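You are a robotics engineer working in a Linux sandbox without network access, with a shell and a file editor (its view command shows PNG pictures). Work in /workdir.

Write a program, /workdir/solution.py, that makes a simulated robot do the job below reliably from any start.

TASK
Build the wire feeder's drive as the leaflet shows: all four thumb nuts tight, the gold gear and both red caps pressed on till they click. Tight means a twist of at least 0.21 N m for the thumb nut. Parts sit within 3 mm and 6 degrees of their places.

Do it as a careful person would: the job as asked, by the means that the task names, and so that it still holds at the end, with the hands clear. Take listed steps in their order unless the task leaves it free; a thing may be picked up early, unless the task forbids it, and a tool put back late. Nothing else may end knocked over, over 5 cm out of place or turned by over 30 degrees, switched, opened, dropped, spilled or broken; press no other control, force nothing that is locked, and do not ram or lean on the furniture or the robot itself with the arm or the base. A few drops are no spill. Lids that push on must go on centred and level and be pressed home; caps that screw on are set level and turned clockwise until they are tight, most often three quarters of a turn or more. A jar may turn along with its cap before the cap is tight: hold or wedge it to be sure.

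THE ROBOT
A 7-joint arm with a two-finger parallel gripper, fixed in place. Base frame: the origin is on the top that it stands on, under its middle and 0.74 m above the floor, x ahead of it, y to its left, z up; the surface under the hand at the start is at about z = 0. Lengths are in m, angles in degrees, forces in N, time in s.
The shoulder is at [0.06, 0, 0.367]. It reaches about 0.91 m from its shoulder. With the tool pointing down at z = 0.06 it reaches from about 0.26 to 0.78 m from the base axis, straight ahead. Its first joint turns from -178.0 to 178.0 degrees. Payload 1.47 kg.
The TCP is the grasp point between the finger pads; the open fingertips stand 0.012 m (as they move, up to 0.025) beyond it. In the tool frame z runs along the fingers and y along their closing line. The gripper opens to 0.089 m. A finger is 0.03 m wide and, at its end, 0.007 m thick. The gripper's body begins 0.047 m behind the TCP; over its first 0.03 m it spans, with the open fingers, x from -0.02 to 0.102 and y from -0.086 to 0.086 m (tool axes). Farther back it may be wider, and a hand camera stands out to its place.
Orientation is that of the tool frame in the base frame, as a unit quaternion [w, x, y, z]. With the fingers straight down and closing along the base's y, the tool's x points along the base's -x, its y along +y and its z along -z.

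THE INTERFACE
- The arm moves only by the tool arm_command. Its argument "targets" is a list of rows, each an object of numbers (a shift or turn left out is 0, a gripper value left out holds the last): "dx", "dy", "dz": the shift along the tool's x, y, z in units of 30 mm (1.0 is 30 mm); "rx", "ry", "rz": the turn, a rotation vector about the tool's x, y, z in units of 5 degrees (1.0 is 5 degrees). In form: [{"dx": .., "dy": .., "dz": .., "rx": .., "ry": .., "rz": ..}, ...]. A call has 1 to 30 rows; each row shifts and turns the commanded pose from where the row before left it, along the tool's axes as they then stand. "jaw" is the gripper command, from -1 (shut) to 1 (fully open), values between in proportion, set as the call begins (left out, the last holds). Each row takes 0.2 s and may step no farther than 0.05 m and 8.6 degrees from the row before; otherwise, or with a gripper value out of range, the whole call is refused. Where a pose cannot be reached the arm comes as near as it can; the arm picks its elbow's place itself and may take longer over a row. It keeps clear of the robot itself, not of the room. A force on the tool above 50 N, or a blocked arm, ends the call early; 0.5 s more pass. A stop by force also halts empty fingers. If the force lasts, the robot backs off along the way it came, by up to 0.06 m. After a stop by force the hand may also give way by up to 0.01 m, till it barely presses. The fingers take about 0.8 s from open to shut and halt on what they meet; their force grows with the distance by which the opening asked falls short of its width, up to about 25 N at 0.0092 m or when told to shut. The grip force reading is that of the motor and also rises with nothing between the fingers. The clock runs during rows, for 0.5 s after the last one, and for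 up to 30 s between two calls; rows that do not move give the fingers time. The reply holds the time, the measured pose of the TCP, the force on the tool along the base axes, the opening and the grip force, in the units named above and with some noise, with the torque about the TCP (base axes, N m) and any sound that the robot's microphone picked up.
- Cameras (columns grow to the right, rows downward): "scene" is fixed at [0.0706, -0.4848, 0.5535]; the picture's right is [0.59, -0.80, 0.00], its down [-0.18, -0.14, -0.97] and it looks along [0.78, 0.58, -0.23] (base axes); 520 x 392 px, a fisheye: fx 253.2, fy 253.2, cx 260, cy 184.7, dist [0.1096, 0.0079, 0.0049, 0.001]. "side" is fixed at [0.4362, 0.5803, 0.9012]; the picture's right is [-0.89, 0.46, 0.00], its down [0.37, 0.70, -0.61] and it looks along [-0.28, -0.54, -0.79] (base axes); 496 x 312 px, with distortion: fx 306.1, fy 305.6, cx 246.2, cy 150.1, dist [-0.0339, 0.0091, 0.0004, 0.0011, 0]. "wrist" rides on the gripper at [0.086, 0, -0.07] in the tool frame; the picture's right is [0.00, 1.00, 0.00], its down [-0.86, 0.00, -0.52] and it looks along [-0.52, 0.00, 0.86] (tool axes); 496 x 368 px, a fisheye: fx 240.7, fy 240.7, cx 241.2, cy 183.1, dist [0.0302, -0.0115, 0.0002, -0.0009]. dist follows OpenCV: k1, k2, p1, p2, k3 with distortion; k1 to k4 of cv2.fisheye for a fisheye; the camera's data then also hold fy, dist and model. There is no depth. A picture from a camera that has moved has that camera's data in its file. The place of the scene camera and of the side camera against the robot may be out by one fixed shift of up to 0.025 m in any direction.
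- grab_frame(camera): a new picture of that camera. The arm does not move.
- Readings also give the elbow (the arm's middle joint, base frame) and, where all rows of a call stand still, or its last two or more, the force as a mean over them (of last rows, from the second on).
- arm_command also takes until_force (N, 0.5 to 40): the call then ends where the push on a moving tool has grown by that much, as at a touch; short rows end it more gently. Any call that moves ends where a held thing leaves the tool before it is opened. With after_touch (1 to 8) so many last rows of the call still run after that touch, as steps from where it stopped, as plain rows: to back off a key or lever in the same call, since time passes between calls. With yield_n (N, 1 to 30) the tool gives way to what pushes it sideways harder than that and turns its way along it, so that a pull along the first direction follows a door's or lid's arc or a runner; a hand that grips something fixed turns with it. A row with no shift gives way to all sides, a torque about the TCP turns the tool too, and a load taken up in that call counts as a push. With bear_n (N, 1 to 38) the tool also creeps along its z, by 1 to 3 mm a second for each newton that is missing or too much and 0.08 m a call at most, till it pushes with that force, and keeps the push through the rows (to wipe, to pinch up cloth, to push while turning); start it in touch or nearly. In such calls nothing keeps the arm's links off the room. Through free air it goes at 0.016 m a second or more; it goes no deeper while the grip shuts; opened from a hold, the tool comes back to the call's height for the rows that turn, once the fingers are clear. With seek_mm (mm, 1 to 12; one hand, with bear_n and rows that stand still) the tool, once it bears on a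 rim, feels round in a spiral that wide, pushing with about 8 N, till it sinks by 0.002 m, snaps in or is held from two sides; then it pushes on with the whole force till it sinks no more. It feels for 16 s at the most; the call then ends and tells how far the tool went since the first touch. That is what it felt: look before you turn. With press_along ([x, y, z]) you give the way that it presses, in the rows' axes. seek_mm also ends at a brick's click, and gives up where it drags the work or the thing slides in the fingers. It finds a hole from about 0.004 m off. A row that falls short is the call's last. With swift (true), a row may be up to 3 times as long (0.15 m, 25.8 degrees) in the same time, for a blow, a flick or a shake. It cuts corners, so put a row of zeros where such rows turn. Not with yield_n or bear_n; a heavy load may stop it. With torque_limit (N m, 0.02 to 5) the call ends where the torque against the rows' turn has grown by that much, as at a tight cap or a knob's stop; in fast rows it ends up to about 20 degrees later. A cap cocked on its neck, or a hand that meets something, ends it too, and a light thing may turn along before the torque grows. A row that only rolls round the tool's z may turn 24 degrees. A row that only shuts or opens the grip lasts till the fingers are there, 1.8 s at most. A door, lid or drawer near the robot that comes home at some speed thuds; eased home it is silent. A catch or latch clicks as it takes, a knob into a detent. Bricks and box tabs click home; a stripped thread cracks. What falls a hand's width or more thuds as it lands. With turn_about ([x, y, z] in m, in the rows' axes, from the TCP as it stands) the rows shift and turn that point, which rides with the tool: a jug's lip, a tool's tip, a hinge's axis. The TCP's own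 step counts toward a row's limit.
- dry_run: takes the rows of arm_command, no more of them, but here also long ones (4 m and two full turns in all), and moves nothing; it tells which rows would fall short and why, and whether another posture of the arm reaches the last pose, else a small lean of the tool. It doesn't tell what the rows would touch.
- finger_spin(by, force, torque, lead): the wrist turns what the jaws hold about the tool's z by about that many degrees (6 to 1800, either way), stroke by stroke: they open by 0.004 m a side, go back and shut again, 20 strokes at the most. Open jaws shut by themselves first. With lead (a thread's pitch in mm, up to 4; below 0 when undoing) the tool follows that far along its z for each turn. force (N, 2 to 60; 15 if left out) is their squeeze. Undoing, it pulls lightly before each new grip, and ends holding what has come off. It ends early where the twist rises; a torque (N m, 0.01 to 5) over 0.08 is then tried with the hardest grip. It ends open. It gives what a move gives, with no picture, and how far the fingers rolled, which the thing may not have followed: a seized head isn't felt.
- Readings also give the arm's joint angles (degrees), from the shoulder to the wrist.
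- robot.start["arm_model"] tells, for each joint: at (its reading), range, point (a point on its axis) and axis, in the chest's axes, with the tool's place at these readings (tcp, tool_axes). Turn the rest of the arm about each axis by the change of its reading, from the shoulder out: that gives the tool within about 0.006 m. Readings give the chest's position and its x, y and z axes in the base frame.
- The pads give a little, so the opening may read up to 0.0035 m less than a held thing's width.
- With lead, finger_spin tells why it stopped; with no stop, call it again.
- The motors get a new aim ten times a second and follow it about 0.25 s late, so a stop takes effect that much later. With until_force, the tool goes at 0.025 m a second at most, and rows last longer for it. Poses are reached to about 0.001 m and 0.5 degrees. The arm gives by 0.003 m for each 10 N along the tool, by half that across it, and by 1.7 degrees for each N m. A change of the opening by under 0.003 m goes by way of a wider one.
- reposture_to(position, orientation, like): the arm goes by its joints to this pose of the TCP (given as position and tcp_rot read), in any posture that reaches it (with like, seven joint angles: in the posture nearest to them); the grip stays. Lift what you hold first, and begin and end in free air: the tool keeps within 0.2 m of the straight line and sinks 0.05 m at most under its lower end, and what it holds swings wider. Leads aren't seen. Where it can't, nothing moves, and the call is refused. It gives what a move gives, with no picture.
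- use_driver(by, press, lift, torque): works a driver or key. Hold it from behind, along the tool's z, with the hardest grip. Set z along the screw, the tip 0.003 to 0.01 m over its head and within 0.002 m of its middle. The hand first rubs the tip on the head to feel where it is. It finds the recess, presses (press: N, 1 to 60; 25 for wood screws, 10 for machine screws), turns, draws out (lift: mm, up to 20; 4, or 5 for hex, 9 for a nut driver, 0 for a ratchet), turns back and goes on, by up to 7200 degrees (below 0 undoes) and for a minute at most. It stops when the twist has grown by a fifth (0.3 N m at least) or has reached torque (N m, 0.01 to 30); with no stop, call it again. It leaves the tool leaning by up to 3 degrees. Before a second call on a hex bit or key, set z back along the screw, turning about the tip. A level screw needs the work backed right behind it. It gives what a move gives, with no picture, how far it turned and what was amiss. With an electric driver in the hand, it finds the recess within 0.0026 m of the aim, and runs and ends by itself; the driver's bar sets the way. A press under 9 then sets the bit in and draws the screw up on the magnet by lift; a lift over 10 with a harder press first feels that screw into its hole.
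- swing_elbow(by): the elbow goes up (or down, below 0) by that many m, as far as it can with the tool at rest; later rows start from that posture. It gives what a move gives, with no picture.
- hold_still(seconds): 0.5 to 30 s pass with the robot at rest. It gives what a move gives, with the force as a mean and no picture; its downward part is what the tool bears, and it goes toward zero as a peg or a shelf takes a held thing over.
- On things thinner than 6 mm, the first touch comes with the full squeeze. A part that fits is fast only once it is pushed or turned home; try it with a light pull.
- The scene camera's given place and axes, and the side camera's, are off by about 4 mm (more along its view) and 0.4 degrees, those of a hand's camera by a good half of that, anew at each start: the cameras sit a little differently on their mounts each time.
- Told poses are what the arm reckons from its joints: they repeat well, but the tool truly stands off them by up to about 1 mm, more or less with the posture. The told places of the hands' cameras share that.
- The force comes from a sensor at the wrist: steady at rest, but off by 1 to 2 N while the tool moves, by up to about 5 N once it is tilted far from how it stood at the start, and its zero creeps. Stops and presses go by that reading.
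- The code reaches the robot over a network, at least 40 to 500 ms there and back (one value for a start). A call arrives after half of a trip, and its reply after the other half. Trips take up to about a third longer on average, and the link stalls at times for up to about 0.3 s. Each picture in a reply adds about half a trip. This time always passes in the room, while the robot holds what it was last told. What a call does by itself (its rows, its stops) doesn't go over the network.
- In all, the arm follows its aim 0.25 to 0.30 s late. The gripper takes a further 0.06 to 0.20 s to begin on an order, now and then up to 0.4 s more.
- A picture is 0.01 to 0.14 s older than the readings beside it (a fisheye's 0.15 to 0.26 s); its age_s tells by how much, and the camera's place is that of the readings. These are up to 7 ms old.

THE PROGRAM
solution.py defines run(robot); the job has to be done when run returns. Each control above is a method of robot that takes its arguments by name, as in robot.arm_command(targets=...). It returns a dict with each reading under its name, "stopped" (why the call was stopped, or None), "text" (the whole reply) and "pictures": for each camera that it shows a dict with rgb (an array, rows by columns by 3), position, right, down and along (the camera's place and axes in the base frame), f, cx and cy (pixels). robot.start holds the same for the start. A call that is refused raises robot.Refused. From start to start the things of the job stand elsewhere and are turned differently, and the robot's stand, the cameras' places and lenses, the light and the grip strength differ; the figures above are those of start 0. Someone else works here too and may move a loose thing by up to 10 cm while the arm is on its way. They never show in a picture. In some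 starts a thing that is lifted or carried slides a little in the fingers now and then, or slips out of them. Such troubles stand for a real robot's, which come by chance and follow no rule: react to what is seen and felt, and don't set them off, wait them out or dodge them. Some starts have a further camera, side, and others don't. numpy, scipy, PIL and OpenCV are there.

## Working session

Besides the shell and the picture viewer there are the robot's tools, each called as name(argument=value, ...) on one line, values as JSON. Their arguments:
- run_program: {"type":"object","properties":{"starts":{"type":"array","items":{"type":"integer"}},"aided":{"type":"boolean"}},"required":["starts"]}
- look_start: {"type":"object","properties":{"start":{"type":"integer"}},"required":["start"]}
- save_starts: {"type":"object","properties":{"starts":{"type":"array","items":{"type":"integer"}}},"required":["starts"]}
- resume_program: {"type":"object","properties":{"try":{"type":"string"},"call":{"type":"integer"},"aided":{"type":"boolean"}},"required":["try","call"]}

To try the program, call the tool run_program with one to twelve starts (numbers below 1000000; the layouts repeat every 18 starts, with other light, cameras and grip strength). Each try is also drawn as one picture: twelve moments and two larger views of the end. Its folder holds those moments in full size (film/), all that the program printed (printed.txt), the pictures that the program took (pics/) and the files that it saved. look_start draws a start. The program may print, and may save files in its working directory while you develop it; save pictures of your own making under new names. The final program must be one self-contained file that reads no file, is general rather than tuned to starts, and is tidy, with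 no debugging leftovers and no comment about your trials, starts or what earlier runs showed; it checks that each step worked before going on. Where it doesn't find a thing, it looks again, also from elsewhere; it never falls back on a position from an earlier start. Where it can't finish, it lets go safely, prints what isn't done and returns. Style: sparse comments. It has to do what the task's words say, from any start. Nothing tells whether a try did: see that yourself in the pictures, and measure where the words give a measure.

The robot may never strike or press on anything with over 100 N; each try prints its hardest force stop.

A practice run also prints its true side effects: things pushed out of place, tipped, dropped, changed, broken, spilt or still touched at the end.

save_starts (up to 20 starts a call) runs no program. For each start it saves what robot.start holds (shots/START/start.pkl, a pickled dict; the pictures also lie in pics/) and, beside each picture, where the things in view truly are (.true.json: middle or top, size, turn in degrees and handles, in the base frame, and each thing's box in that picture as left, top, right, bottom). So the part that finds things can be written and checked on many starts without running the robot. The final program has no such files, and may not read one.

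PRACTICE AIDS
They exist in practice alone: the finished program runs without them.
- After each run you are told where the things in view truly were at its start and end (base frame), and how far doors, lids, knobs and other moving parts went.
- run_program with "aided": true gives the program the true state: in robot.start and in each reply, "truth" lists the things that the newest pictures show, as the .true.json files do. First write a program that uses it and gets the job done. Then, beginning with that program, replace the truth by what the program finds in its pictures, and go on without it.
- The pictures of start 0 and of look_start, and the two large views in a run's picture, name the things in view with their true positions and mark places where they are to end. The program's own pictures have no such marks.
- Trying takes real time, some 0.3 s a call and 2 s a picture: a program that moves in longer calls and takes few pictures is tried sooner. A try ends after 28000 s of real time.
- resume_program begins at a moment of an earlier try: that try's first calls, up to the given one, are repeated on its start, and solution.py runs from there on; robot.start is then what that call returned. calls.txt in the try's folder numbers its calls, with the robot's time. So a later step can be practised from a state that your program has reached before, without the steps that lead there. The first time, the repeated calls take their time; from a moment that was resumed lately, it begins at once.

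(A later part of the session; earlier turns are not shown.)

run_program(starts=[162,163,164,165,166,167,168,169,170,171,172,173], aided=true)

```text
start 162: the program ran to its end; ended at 1168 s after 492 calls; force stops 0; side effects: none; picture: runs/034_start162/film.png
truly, at the start (base frame, m): inlet guide middle [0.357, -0.084, 0.02], turned -138.0 degrees; middle guide middle [0.067, 0.405, 0.02], turned -7.0 degrees; outlet guide middle [0.272, -0.227, 0.02], turned -57.0 degrees; roll gear middle [0.316, 0.267, 0.014], turned 176.0 degrees; grooved roll middle [0.326, 0.182, 0.006], turned 101.0 degrees; pressure arm middle [0.397, 0.245, 0.019], turned -121.0 degrees; pressure roll middle [0.386, 0.099, 0.006], turned 180.0 degrees; roll gear middle [0.298, -0.155, 0.014], turned 121.0 degrees; grooved roll middle [0.116, -0.352, 0.006], turned 38.0 degrees; pressure arm middle [0.173, 0.183, 0.019], turned -142.0 degrees; pressure roll middle [0.28, -0.326, 0.006], turned 127.0 degrees; drive gear middle [0.23, 0.327, 0.012], turned 43.0 degrees; roll cap middle [0.246, 0.405, 0.008], turned -13.0 degrees; thumb nut middle [0.334, 0.353, 0.009], turned 176.0 degrees; thumb nut middle [0.056, 0.298, 0.009], turned 131.0 degrees; roll cap middle [0.172, -0.365, 0.008], turned -9.0 degrees
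truly, at the end (base frame, m): inlet guide middle [0.258, 0.087, 0.058], turned -89.0 degrees; middle guide middle [0.258, 0.015, 0.058], turned -90.0 degrees; outlet guide middle [0.258, -0.057, 0.058], turned -90.0 degrees; roll gear middle [0.238, -0.019, 0.06], turned 115.0 degrees; grooved roll middle [0.237, 0.049, 0.068], turned 90.0 degrees; pressure arm middle [0.288, 0.075, 0.065], turned -112.0 degrees; pressure roll middle [0.278, 0.049, 0.068], turned -135.0 degrees; roll gear middle [0.238, 0.049, 0.06], turned -108.0 degrees; grooved roll middle [0.238, -0.019, 0.068], turned 107.0 degrees; pressure arm middle [0.288, -0.045, 0.065], turned 112.0 degrees; pressure roll middle [0.278, -0.019, 0.068], turned 147.0 degrees; drive gear middle [0.217, 0.015, 0.058], turned -7.0 degrees; roll cap middle [0.278, 0.05, 0.082], turned -83.0 degrees; thumb nut middle [0.238, -0.019, 0.083], turned -147.0 degrees; thumb nut middle [0.298, 0.099, 0.07], turned 153.0 degrees; roll cap middle [0.278, -0.019, 0.082], turned 60.0 degrees
The drive is built.
max err 1.2
sim 1168 s, real 920 s, 492 calls

start 163: the program ran to its end; ended at 989 s after 446 calls; force stops 0; side effects: none; picture: runs/034_start163/film.png
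truly, at the start (base frame, m): inlet guide middle [0.675, 0.201, 0.02], turned 166.0 degrees; middle guide middle [0.315, 0.106, 0.02], turned -71.0 degrees; outlet guide middle [0.259, -0.256, 0.02], turned -153.0 degrees; roll gear middle [0.451, -0.009, 0.014], turned -15.0 degrees; grooved roll middle [0.53, 0.055, 0.006], turned 174.0 degrees; pressure arm middle [0.419, 0.322, 0.019], turned 172.0 degrees; pressure roll middle [0.489, 0.186, 0.006], turned 121.0 degrees; roll gear middle [0.248, -0.418, 0.014], turned 46.0 degrees; grooved roll middle [0.07, -0.323, 0.006], turned 143.0 degrees; pressure arm middle [0.245, 0.112, 0.019], turned 22.0 degrees; pressure roll middle [0.146, -0.279, 0.006], turned -11.0 degrees; drive gear middle [0.416, 0.061, 0.012], turned 121.0 degrees; roll cap middle [0.24, 0.212, 0.008], turned 47.0 degrees; thumb nut middle [0.591, 0.002, 0.009], turned -166.0 degrees; thumb nut middle [0.6, 0.163, 0.009], turned 17.0 degrees; roll cap middle [0.265, -0.317, 0.008], turned 47.0 degrees
truly, at the end (base frame, m): inlet guide middle [0.35, -0.015, 0.058], turned -135.0 degrees; middle guide middle [0.299, -0.065, 0.058], turned -135.0 degrees; outlet guide middle [0.248, -0.117, 0.058], turned -135.0 degrees; roll gear middle [0.309, -0.028, 0.06], turned -20.0 degrees; grooved roll middle [0.309, -0.028, 0.068], turned 128.0 degrees; pressure arm middle [0.278, -0.13, 0.065], turned 67.0 degrees; pressure roll middle [0.289, -0.104, 0.068], turned 89.0 degrees; roll gear middle [0.261, -0.076, 0.06], turned 91.0 degrees; grooved roll middle [0.261, -0.076, 0.068], turned -100.0 degrees; pressure arm middle [0.363, -0.045, 0.065], turned -157.0 degrees; pressure roll middle [0.337, -0.057, 0.068], turned 54.0 degrees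; drive gear middle [0.27, -0.037, 0.058], turned 96.0 degrees; roll cap middle [0.289, -0.104, 0.082], turned -28.0 degrees; thumb nut middle [0.309, -0.028, 0.083], turned -106.0 degrees; thumb nut middle [0.387, -0.035, 0.07], turned 135.0 degrees; roll cap middle [0.337, -0.057, 0.082], turned 92.0 degrees
The drive is built.
max err 1.9
sim 989 s, real 833 s, 446 calls

start 164: the program ran to its end; ended at 1204 s after 496 calls; force stops 0; side effects: none; picture: runs/034_start164/film.png
truly, at the start (base frame, m): inlet guide middle [0.622, 0.155, 0.02], turned -63.0 degrees; middle guide middle [0.515, 0.136, 0.02], turned -131.0 degrees; outlet guide middle [0.313, -0.311, 0.02], turned 11.0 degrees; roll gear middle [0.531, 0.217, 0.014], turned 86.0 degrees; grooved roll middle [0.67, 0.354, 0.006], turned -25.0 degrees; pressure arm middle [0.356, -0.142, 0.019], turned 70.0 degrees; pressure roll middle [0.278, 0.163, 0.006], turned -50.0 degrees; roll gear middle [0.291, -0.39, 0.014], turned 14.0 degrees; grooved roll middle [0.425, -0.163, 0.006], turned -130.0 degrees; pressure arm middle [0.218, -0.122, 0.019], turned -161.0 degrees; pressure roll middle [-0.044, -0.22, 0.006], turned 86.0 degrees; drive gear middle [0.642, 0.254, 0.012], turned -77.0 degrees; roll cap middle [0.555, 0.07, 0.008], turned 163.0 degrees; thumb nut middle [0.515, 0.041, 0.009], turned -24.0 degrees; thumb nut middle [0.327, 0.222, 0.009], turned 62.0 degrees; roll cap middle [0.083, -0.226, 0.008], turned 36.0 degrees
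truly, at the end (base frame, m): inlet guide middle [0.421, 0.056, 0.058], turned -135.0 degrees; middle guide middle [0.37, 0.005, 0.058], turned -135.0 degrees; outlet guide middle [0.319, -0.046, 0.058], turned -136.0 degrees; roll gear middle [0.332, -0.005, 0.06], turned 21.0 degrees; grooved roll middle [0.332, -0.004, 0.068], turned -67.0 degrees; pressure arm middle [0.433, 0.026, 0.065], turned -157.0 degrees; pressure roll middle [0.408, 0.015, 0.068], turned -95.0 degrees; roll gear middle [0.38, 0.043, 0.06], turned 75.0 degrees; grooved roll middle [0.38, 0.043, 0.068], turned -104.0 degrees; pressure arm middle [0.349, -0.059, 0.065], turned 67.0 degrees; pressure roll middle [0.36, -0.033, 0.068], turned 119.0 degrees; drive gear middle [0.341, 0.034, 0.058], turned -92.0 degrees; roll cap middle [0.408, 0.015, 0.082], turned -161.0 degrees; thumb nut middle [0.38, 0.043, 0.083], turned 37.0 degrees; thumb nut middle [0.332, -0.005, 0.083], turned 114.0 degrees; roll cap middle [0.36, -0.033, 0.082], turned 70.0 degrees
Trying again: the outlet guide slid in the fingers.
Trying again: the pressure arm slid in the fingers.
Trying again: the fingers didn't get the grooved roll.
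Trying again: the grooved roll slipped out of the fingers.
The drive is built.
max err 1.1
sim 1204 s, real 952 s, 496 calls

start 165: the program ran to its end; ended at 1109 s after 477 calls; force stops 0; side effects: none; picture: runs/034_start165/film.png
truly, at the start (base frame, m): inlet guide middle [0.349, 0.18, 0.02], turned 171.0 degrees; middle guide middle [0.394, 0.078, 0.02], turned 140.0 degrees; outlet guide middle [0.45, -0.01, 0.02], turned -50.0 degrees; roll gear middle [0.315, 0.232, 0.014], turned 22.0 degrees; grooved roll middle [0.374, 0.348, 0.006], turned 123.0 degrees; pressure arm middle [0.469, 0.162, 0.019], turned 139.0 degrees; pressure roll middle [0.465, 0.411, 0.006], turned 170.0 degrees; roll gear middle [0.209, -0.296, 0.014], turned 151.0 degrees; grooved roll middle [0.077, -0.3, 0.006], turned 144.0 degrees; pressure arm middle [-0.005, -0.203, 0.019], turned 34.0 degrees; pressure roll middle [0.169, -0.196, 0.006], turned 48.0 degrees; drive gear middle [0.506, 0.068, 0.012], turned -4.0 degrees; roll cap middle [0.431, -0.046, 0.008], turned 140.0 degrees; thumb nut middle [0.487, 0.333, 0.009], turned 28.0 degrees; thumb nut middle [0.545, 0.233, 0.009], turned 99.0 degrees; roll cap middle [0.353, -0.085, 0.008], turned -73.0 degrees
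truly, at the end (base frame, m): inlet guide middle [0.315, 0.092, 0.058], turned -135.0 degrees; middle guide middle [0.264, 0.04, 0.058], turned -134.0 degrees; outlet guide middle [0.213, -0.011, 0.058], turned -136.0 degrees; roll gear middle [0.273, 0.079, 0.06], turned 8.0 degrees; grooved roll middle [0.273, 0.079, 0.068], turned 138.0 degrees; pressure arm middle [0.328, 0.061, 0.065], turned -157.0 degrees; pressure roll middle [0.254, 0.002, 0.068], turned 79.0 degrees; roll gear middle [0.226, 0.031, 0.06], turned -135.0 degrees; grooved roll middle [0.226, 0.031, 0.068], turned 179.0 degrees; pressure arm middle [0.243, -0.024, 0.065], turned 67.0 degrees; pressure roll middle [0.302, 0.049, 0.068], turned 24.0 degrees; drive gear middle [0.234, 0.07, 0.058], turned 20.0 degrees; roll cap middle [0.254, 0.002, 0.082], turned 155.0 degrees; thumb nut middle [0.233, -0.047, 0.07], turned 80.0 degrees; thumb nut middle [0.351, 0.071, 0.07], turned -109.0 degrees; roll cap middle [0.302, 0.05, 0.082], turned 32.0 degrees
Trying again: the thumb nut slipped out of the fingers.
The drive is built.
max err 1.5
sim 1109 s, real 896 s, 477 calls

start 166: the program ran to its end; ended at 1394 s after 528 calls; force stops 0; side effects: none; picture: runs/034_start166/film.png
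truly, at the start (base frame, m): inlet guide middle [0.212, 0.253, 0.02], turned -104.0 degrees; middle guide middle [0.258, 0.582, 0.02], turned 152.0 degrees; outlet guide middle [0.284, -0.141, 0.02], turned -102.0 degrees; roll gear middle [0.367, 0.182, 0.014], turned 109.0 degrees; grooved roll middle [0.155, 0.465, 0.006], turned -9.0 degrees; pressure arm middle [0.135, 0.317, 0.019], turned -115.0 degrees; pressure roll middle [0.394, 0.253, 0.006], turned -100.0 degrees; roll gear middle [0.429, -0.01, 0.014], turned -133.0 degrees; grooved roll middle [0.166, -0.202, 0.006], turned -135.0 degrees; pressure arm middle [0.401, -0.101, 0.019], turned -157.0 degrees; pressure roll middle [0.408, -0.321, 0.006], turned 119.0 degrees; drive gear middle [0.083, 0.503, 0.012], turned -123.0 degrees; roll cap middle [0.34, 0.397, 0.008], turned -12.0 degrees; thumb nut middle [0.312, 0.454, 0.009], turned -132.0 degrees; thumb nut middle [0.403, 0.345, 0.009], turned -23.0 degrees; roll cap middle [0.088, -0.276, 0.008], turned 5.0 degrees
truly, at the end (base frame, m): inlet guide middle [0.258, 0.187, 0.058], turned -90.0 degrees; middle guide middle [0.258, 0.115, 0.058], turned 90.0 degrees; outlet guide middle [0.258, 0.043, 0.058], turned -90.0 degrees; roll gear middle [0.238, 0.149, 0.06], turned 120.0 degrees; grooved roll middle [0.238, 0.081, 0.068], turned -32.0 degrees; pressure arm middle [0.288, 0.175, 0.065], turned -112.0 degrees; pressure roll middle [0.278, 0.149, 0.068], turned -101.0 degrees; roll gear middle [0.238, 0.081, 0.06], turned -113.0 degrees; grooved roll middle [0.237, 0.149, 0.068], turned -144.0 degrees; pressure arm middle [0.289, 0.055, 0.065], turned 112.0 degrees; pressure roll middle [0.278, 0.081, 0.068], turned -161.0 degrees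; drive gear middle [0.217, 0.115, 0.058], turned 147.0 degrees; roll cap middle [0.278, 0.15, 0.082], turned -72.0 degrees; thumb nut middle [0.298, 0.031, 0.07], turned -137.0 degrees; thumb nut middle [0.238, 0.081, 0.083], turned 105.0 degrees; roll cap middle [0.278, 0.081, 0.082], turned 105.0 degrees
Trying again: the pressure arm isn't where it was.
Trying again: the pressure arm slipped out of the fingers.
Trying again: the pressure arm slid in the fingers.
Trying again: the grooved roll slipped out of the fingers.
The drive is built.
max err 1.4
sim 1393 s, real 1103 s, 528 calls

start 167: the program ran to its end; ended at 1136 s after 434 calls; force stops 0; side effects: none; picture: runs/034_start167/film.png
truly, at the start (base frame, m): inlet guide middle [-0.013, 0.65, 0.02], turned 115.0 degrees; middle guide middle [0.363, 0.505, 0.02], turned -160.0 degrees; outlet guide middle [0.364, 0.31, 0.02], turned 59.0 degrees; roll gear middle [0.093, 0.458, 0.014], turned 91.0 degrees; grooved roll middle [0.205, 0.668, 0.006], turned 66.0 degrees; pressure arm middle [0.403, 0.675, 0.019], turned -1.0 degrees; pressure roll middle [0.201, 0.741, 0.006], turned -97.0 degrees; roll gear middle [0.203, 0.094, 0.014], turned 46.0 degrees; grooved roll middle [0.243, -0.029, 0.006], turned 57.0 degrees; pressure arm middle [0.237, 0.252, 0.019], turned -122.0 degrees; pressure roll middle [0.34, 0.189, 0.006], turned -84.0 degrees; drive gear middle [0.422, 0.322, 0.012], turned 48.0 degrees; roll cap middle [0.177, 0.562, 0.008], turned -8.0 degrees; thumb nut middle [0.368, 0.56, 0.009], turned -85.0 degrees; thumb nut middle [0.315, 0.756, 0.009], turned 32.0 degrees; roll cap middle [0.475, 0.138, 0.008], turned -113.0 degrees
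truly, at the end (base frame, m): inlet guide middle [0.258, 0.487, 0.058], turned -90.0 degrees; middle guide middle [0.258, 0.415, 0.058], turned -90.0 degrees; outlet guide middle [0.258, 0.343, 0.058], turned -91.0 degrees; roll gear middle [0.238, 0.449, 0.06], turned 72.0 degrees; grooved roll middle [0.237, 0.45, 0.068], turned 136.0 degrees; pressure arm middle [0.289, 0.355, 0.065], turned 111.0 degrees; pressure roll middle [0.279, 0.381, 0.068], turned -6.0 degrees; roll gear middle [0.238, 0.381, 0.06], turned 96.0 degrees; grooved roll middle [0.238, 0.382, 0.068], turned 56.0 degrees; pressure arm middle [0.288, 0.475, 0.065], turned -112.0 degrees; pressure roll middle [0.278, 0.449, 0.068], turned -72.0 degrees; drive gear middle [0.216, 0.415, 0.058], turned 84.0 degrees; roll cap middle [0.278, 0.449, 0.082], turned -18.0 degrees; thumb nut middle [0.238, 0.449, 0.083], turned 82.0 degrees; thumb nut middle [0.298, 0.499, 0.07], turned 124.0 degrees; roll cap middle [0.279, 0.381, 0.082], turned -43.0 degrees
Trying again: the drive gear isn't where it was.
The drive is built.
max err 1.4
sim 1136 s, real 953 s, 434 calls

start 168: the program ran to its end; ended at 1239 s after 539 calls; force stops 0; side effects: none; picture: runs/034_start168/film.png
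truly, at the start (base frame, m): inlet guide middle [0.564, 0.089, 0.02], turned -48.0 degrees; middle guide middle [0.695, 0.291, 0.02], turned 140.0 degrees; outlet guide middle [0.149, -0.255, 0.02], turned 19.0 degrees; roll gear middle [0.508, 0.282, 0.014], turned -165.0 degrees; grooved roll middle [0.661, 0.349, 0.006], turned 107.0 degrees; pressure arm middle [0.732, 0.415, 0.019], turned -25.0 degrees; pressure roll middle [0.674, 0.143, 0.006], turned -21.0 degrees; roll gear middle [0.443, -0.017, 0.014], turned 2.0 degrees; grooved roll middle [0.553, 0.026, 0.006], turned 9.0 degrees; pressure arm middle [0.208, -0.074, 0.019], turned 16.0 degrees; pressure roll middle [0.347, -0.219, 0.006], turned -18.0 degrees; drive gear middle [0.575, 0.521, 0.012], turned -125.0 degrees; roll cap middle [0.358, 0.304, 0.008], turned 104.0 degrees; thumb nut middle [0.543, 0.232, 0.009], turned 146.0 degrees; thumb nut middle [0.614, 0.213, 0.009], turned -132.0 degrees; roll cap middle [0.224, -0.164, 0.008], turned -140.0 degrees
truly, at the end (base frame, m): inlet guide middle [0.456, 0.162, 0.058], turned -134.0 degrees; middle guide middle [0.406, 0.111, 0.058], turned -135.0 degrees; outlet guide middle [0.354, 0.06, 0.058], turned -136.0 degrees; roll gear middle [0.415, 0.149, 0.06], turned -170.0 degrees; grooved roll middle [0.367, 0.1, 0.068], turned 1.0 degrees; pressure arm middle [0.469, 0.132, 0.065], turned -158.0 degrees; pressure roll middle [0.443, 0.121, 0.068], turned -30.0 degrees; roll gear middle [0.367, 0.101, 0.06], turned 17.0 degrees; grooved roll middle [0.415, 0.149, 0.068], turned 104.0 degrees; pressure arm middle [0.384, 0.047, 0.065], turned 67.0 degrees; pressure roll middle [0.395, 0.072, 0.068], turned -30.0 degrees; drive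 gear middle [0.376, 0.14, 0.058], turned -158.0 degrees; roll cap middle [0.443, 0.122, 0.082], turned 77.0 degrees; thumb nut middle [0.415, 0.149, 0.083], turned -64.0 degrees; thumb nut middle [0.493, 0.142, 0.07], turned 18.0 degrees; roll cap middle [0.395, 0.073, 0.082], turned -26.0 degrees
Trying again: the middle guide slipped out of the fingers.
Trying again: the arm fell short of its aim.
Trying again: the pressure arm isn't where it was.
Trying again: the pressure arm slipped out of the fingers.
Trying again: the pressure roll slipped out of the fingers.
Trying again: the pressure roll slipped out of the fingers.
The drive is built.
max err 1.7
sim 1239 s, real 1012 s, 539 calls

start 169: the program ran to its end; ended at 1129 s after 469 calls; force stops 0; side effects: none; picture: runs/034_start169/film.png
truly, at the start (base frame, m): inlet guide middle [0.325, 0.399, 0.02], turned -41.0 degrees; middle guide middle [0.449, 0.284, 0.02], turned 10.0 degrees; outlet guide middle [0.297, -0.176, 0.02], turned -82.0 degrees; roll gear middle [0.179, 0.258, 0.014], turned 82.0 degrees; grooved roll middle [0.303, 0.519, 0.006], turned -92.0 degrees; pressure arm middle [0.416, 0.048, 0.019], turned -6.0 degrees; pressure roll middle [0.299, 0.329, 0.006], turned 153.0 degrees; roll gear middle [0.518, -0.28, 0.014], turned -74.0 degrees; grooved roll middle [0.38, -0.34, 0.006], turned -94.0 degrees; pressure arm middle [0.397, 0.13, 0.019], turned 116.0 degrees; pressure roll middle [0.314, -0.05, 0.006], turned 71.0 degrees; drive gear middle [0.31, 0.26, 0.012], turned -90.0 degrees; roll cap middle [0.071, 0.405, 0.008], turned 41.0 degrees; thumb nut middle [0.231, 0.475, 0.009], turned 177.0 degrees; thumb nut middle [0.161, 0.359, 0.009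], turned 143.0 degrees; roll cap middle [0.365, -0.288, 0.008], turned -27.0 degrees
truly, at the end (base frame, m): inlet guide middle [0.258, 0.187, 0.058], turned -90.0 degrees; middle guide middle [0.258, 0.115, 0.058], turned -90.0 degrees; outlet guide middle [0.258, 0.043, 0.058], turned -90.0 degrees; roll gear middle [0.238, 0.081, 0.06], turned 30.0 degrees; grooved roll middle [0.237, 0.149, 0.068], turned -59.0 degrees; pressure arm middle [0.289, 0.175, 0.065], turned -112.0 degrees; pressure roll middle [0.278, 0.081, 0.068], turned 142.0 degrees; roll gear middle [0.238, 0.149, 0.06], turned 33.0 degrees; grooved roll middle [0.238, 0.081, 0.068], turned -53.0 degrees; pressure arm middle [0.288, 0.055, 0.065], turned 112.0 degrees; pressure roll middle [0.278, 0.149, 0.068], turned 121.0 degrees; drive gear middle [0.217, 0.115, 0.058], turned -100.0 degrees; roll cap middle [0.278, 0.149, 0.082], turned -20.0 degrees; thumb nut middle [0.298, 0.031, 0.07], turned 160.0 degrees; thumb nut middle [0.238, 0.149, 0.083], turned 171.0 degrees; roll cap middle [0.277, 0.081, 0.082], turned 33.0 degrees
Trying again: the fingers didn't get the grooved roll.
The drive is built.
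max err 1.6
sim 1129 s, real 904 s, 469 calls

start 170: the program ran to its end; ended at 1053 s after 443 calls; force stops 0; side effects: none; picture: runs/034_start170/film.png
truly, at the start (base frame, m): inlet guide middle [0.487, -0.083, 0.02], turned -38.0 degrees; middle guide middle [0.404, -0.083, 0.02], turned -25.0 degrees; outlet guide middle [0.01, -0.427, 0.02], turned -143.0 degrees; roll gear middle [0.514, 0.179, 0.014], turned 134.0 degrees; grooved roll middle [0.416, 0.235, 0.006], turned 15.0 degrees; pressure arm middle [0.398, 0.019, 0.019], turned 82.0 degrees; pressure roll middle [0.386, 0.123, 0.006], turned 33.0 degrees; roll gear middle [0.155, -0.254, 0.014], turned -163.0 degrees; grooved roll middle [0.158, -0.49, 0.006], turned -171.0 degrees; pressure arm middle [0.16, -0.173, 0.019], turned -51.0 degrees; pressure roll middle [0.289, -0.222, 0.006], turned 10.0 degrees; drive gear middle [0.418, -0.16, 0.012], turned 165.0 degrees; roll cap middle [0.195, 0.164, 0.008], turned 97.0 degrees; thumb nut middle [0.474, 0.115, 0.009], turned -85.0 degrees; thumb nut middle [0.533, 0.08, 0.009], turned -2.0 degrees; roll cap middle [0.272, -0.339, 0.008], turned 160.0 degrees
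truly, at the end (base frame, m): inlet guide middle [0.314, -0.05, 0.058], turned -135.0 degrees; middle guide middle [0.264, -0.101, 0.058], turned 46.0 degrees; outlet guide middle [0.213, -0.152, 0.058], turned -135.0 degrees; roll gear middle [0.226, -0.111, 0.06], turned 120.0 degrees; grooved roll middle [0.274, -0.063, 0.068], turned -51.0 degrees; pressure arm middle [0.327, -0.081, 0.065], turned -157.0 degrees; pressure roll middle [0.254, -0.14, 0.068], turned -72.0 degrees; roll gear middle [0.273, -0.063, 0.06], turned -109.0 degrees; grooved roll middle [0.226, -0.112, 0.068], turned -148.0 degrees; pressure arm middle [0.242, -0.165, 0.065], turned 67.0 degrees; pressure roll middle [0.302, -0.092, 0.068], turned -26.0 degrees; drive gear middle [0.234, -0.072, 0.058], turned 160.0 degrees; roll cap middle [0.253, -0.14, 0.082], turned 81.0 degrees; thumb nut middle [0.226, -0.111, 0.083], turned 4.0 degrees; thumb nut middle [0.233, -0.189, 0.07], turned 133.0 degrees; roll cap middle [0.302, -0.092, 0.082], turned 165.0 degrees
Trying again: the fingers didn't get the grooved roll.
The drive is built.
max err 1.4
sim 1053 s, real 847 s, 443 calls

start 171: the program ran to its end; ended at 1076 s after 427 calls; force stops 0; side effects: none; picture: runs/034_start171/film.png
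truly, at the start (base frame, m): inlet guide middle [0.37, 0.004, 0.02], turned -50.0 degrees; middle guide middle [0.334, -0.029, 0.02], turned -117.0 degrees; outlet guide middle [0.104, -0.587, 0.02], turned 145.0 degrees; roll gear middle [0.442, -0.079, 0.014], turned -68.0 degrees; grooved roll middle [0.563, 0.18, 0.006], turned 41.0 degrees; pressure arm middle [0.262, 0.144, 0.019], turned -16.0 degrees; pressure roll middle [0.376, -0.236, 0.006], turned -145.0 degrees; roll gear middle [0.016, -0.429, 0.014], turned -50.0 degrees; grooved roll middle [0.079, -0.284, 0.006], turned 50.0 degrees; pressure arm middle [0.103, -0.371, 0.019], turned 43.0 degrees; pressure roll middle [0.322, -0.285, 0.006], turned -146.0 degrees; drive gear middle [0.503, 0.085, 0.012], turned 124.0 degrees; roll cap middle [0.358, -0.168, 0.008], turned 97.0 degrees; thumb nut middle [0.558, 0.059, 0.009], turned -46.0 degrees; thumb nut middle [0.387, 0.066, 0.009], turned -73.0 degrees; thumb nut middle [0.206, -0.389, 0.009], turned 84.0 degrees
truly, at the end (base frame, m): inlet guide middle [0.279, -0.085, 0.058], turned -135.0 degrees; middle guide middle [0.228, -0.137, 0.058], turned -135.0 degrees; outlet guide middle [0.177, -0.187, 0.058], turned -135.0 degrees; roll gear middle [0.238, -0.098, 0.06], turned -83.0 degrees; grooved roll middle [0.191, -0.147, 0.068], turned 6.0 degrees; pressure arm middle [0.207, -0.2, 0.065], turned 67.0 degrees; pressure roll middle [0.218, -0.175, 0.068], turned -81.0 degrees; roll gear middle [0.19, -0.147, 0.06], turned 6.0 degrees; grooved roll middle [0.238, -0.098, 0.068], turned 151.0 degrees; pressure arm middle [0.293, -0.115, 0.065], turned -157.0 degrees; pressure roll middle [0.267, -0.126, 0.068], turned -91.0 degrees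; drive gear middle [0.199, -0.107, 0.058], turned 54.0 degrees; roll cap middle [0.267, -0.126, 0.082], turned 92.0 degrees; thumb nut middle [0.316, -0.105, 0.07], turned -56.0 degrees; thumb nut middle [0.19, -0.146, 0.083], turned -39.0 degrees; roll cap middle [0.218, -0.174, 0.082], turned -97.0 degrees
Trying again: the drive gear slipped out of the fingers.
Trying again: the pressure arm slipped out of the fingers.
Trying again: the grooved roll slipped out of the fingers.
The drive is built.
max err 2.0
sim 1075 s, real 851 s, 427 calls

start 172: the program ran to its end; ended at 956 s after 426 calls; force stops 0; side effects: none; picture: runs/034_start172/film.png
truly, at the start (base frame, m): inlet guide middle [0.588, 0.108, 0.02], turned -12.0 degrees; middle guide middle [0.525, 0.112, 0.02], turned 103.0 degrees; outlet guide middle [0.014, -0.208, 0.02], turned 38.0 degrees; roll gear middle [0.504, 0.049, 0.014], turned -3.0 degrees; grooved roll middle [0.602, 0.196, 0.006], turned 66.0 degrees; pressure arm middle [0.473, -0.066, 0.019], turned 154.0 degrees; pressure roll middle [0.173, 0.093, 0.006], turned 125.0 degrees; roll gear middle [0.29, -0.292, 0.014], turned -87.0 degrees; grooved roll middle [0.063, -0.448, 0.006], turned 107.0 degrees; pressure arm middle [0.128, -0.152, 0.019], turned -135.0 degrees; pressure roll middle [0.355, -0.193, 0.006], turned 166.0 degrees; drive gear middle [0.508, 0.244, 0.012], turned 44.0 degrees; roll cap middle [0.453, 0.3, 0.008], turned 24.0 degrees; thumb nut middle [0.414, 0.093, 0.009], turned 145.0 degrees; thumb nut middle [0.393, 0.141, 0.009], turned -59.0 degrees; roll cap middle [0.188, -0.386, 0.008], turned 167.0 degrees
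truly, at the end (base frame, m): inlet guide middle [0.35, -0.015, 0.058], turned -135.0 degrees; middle guide middle [0.3, -0.066, 0.058], turned 45.0 degrees; outlet guide middle [0.248, -0.117, 0.058], turned -135.0 degrees; roll gear middle [0.261, -0.076, 0.06], turned -38.0 degrees; grooved roll middle [0.308, -0.027, 0.068], turned 150.0 degrees; pressure arm middle [0.363, -0.045, 0.065], turned -157.0 degrees; pressure roll middle [0.289, -0.104, 0.068], turned 167.0 degrees; roll gear middle [0.309, -0.027, 0.06], turned -42.0 degrees; grooved roll middle [0.261, -0.076, 0.068], turned 142.0 degrees; pressure arm middle [0.278, -0.13, 0.065], turned 67.0 degrees; pressure roll middle [0.337, -0.056, 0.068], turned 70.0 degrees; drive gear middle [0.27, -0.037, 0.058], turned 50.0 degrees; roll cap middle [0.289, -0.104, 0.082], turned 8.0 degrees; thumb nut middle [0.309, -0.028, 0.083], turned -75.0 degrees; thumb nut middle [0.387, -0.035, 0.07], turned 130.0 degrees; roll cap middle [0.338, -0.056, 0.082], turned -138.0 degrees
The drive is built.
max err 1.8
sim 956 s, real 765 s, 426 calls

start 173: the program ran to its end; ended at 1109 s after 462 calls; force stops 0; side effects: none; picture: runs/034_start173/film.png
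truly, at the start (base frame, m): inlet guide middle [0.221, 0.405, 0.02], turned 94.0 degrees; middle guide middle [0.221, 0.452, 0.02], turned 91.0 degrees; outlet guide middle [0.424, 0.241, 0.02], turned 44.0 degrees; roll gear middle [0.262, 0.535, 0.014], turned -3.0 degrees; grooved roll middle [0.137, 0.554, 0.006], turned 162.0 degrees; pressure arm middle [0.126, 0.26, 0.019], turned -76.0 degrees; pressure roll middle [0.481, 0.456, 0.006], turned -124.0 degrees; roll gear middle [0.449, -0.229, 0.014], turned -107.0 degrees; grooved roll middle [0.195, -0.115, 0.006], turned 43.0 degrees; pressure arm middle [0.33, 0.003, 0.019], turned 59.0 degrees; pressure roll middle [0.421, 0.006, 0.006], turned -87.0 degrees; drive gear middle [0.35, 0.356, 0.012], turned -134.0 degrees; roll cap middle [0.157, 0.396, 0.008], turned 79.0 degrees; thumb nut middle [0.029, 0.362, 0.009], turned 149.0 degrees; thumb nut middle [0.352, 0.282, 0.009], turned 171.0 degrees; roll cap middle [0.379, -0.148, 0.008], turned 111.0 degrees
truly, at the end (base frame, m): inlet guide middle [0.258, 0.287, 0.058], turned -90.0 degrees; middle guide middle [0.258, 0.215, 0.058], turned 90.0 degrees; outlet guide middle [0.258, 0.143, 0.058], turned -90.0 degrees; roll gear middle [0.238, 0.249, 0.06], turned -64.0 degrees; grooved roll middle [0.239, 0.249, 0.068], turned -177.0 degrees; pressure arm middle [0.288, 0.275, 0.065], turned -112.0 degrees; pressure roll middle [0.278, 0.182, 0.068], turned -161.0 degrees; roll gear middle [0.238, 0.181, 0.06], turned -36.0 degrees; grooved roll middle [0.238, 0.182, 0.068], turned 64.0 degrees; pressure arm middle [0.288, 0.155, 0.065], turned 112.0 degrees; pressure roll middle [0.278, 0.249, 0.068], turned -38.0 degrees; drive gear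 middle [0.217, 0.215, 0.058], turned -134.0 degrees; roll cap middle [0.278, 0.249, 0.082], turned 50.0 degrees; thumb nut middle [0.238, 0.181, 0.083], turned 155.0 degrees; thumb nut middle [0.238, 0.249, 0.083], turned 172.0 degrees; roll cap middle [0.278, 0.181, 0.082], turned 171.0 degrees
Trying again: the outlet guide slid in the fingers.
The drive is built.
max err 1.4
sim 1109 s, real 864 s, 462 calls
```

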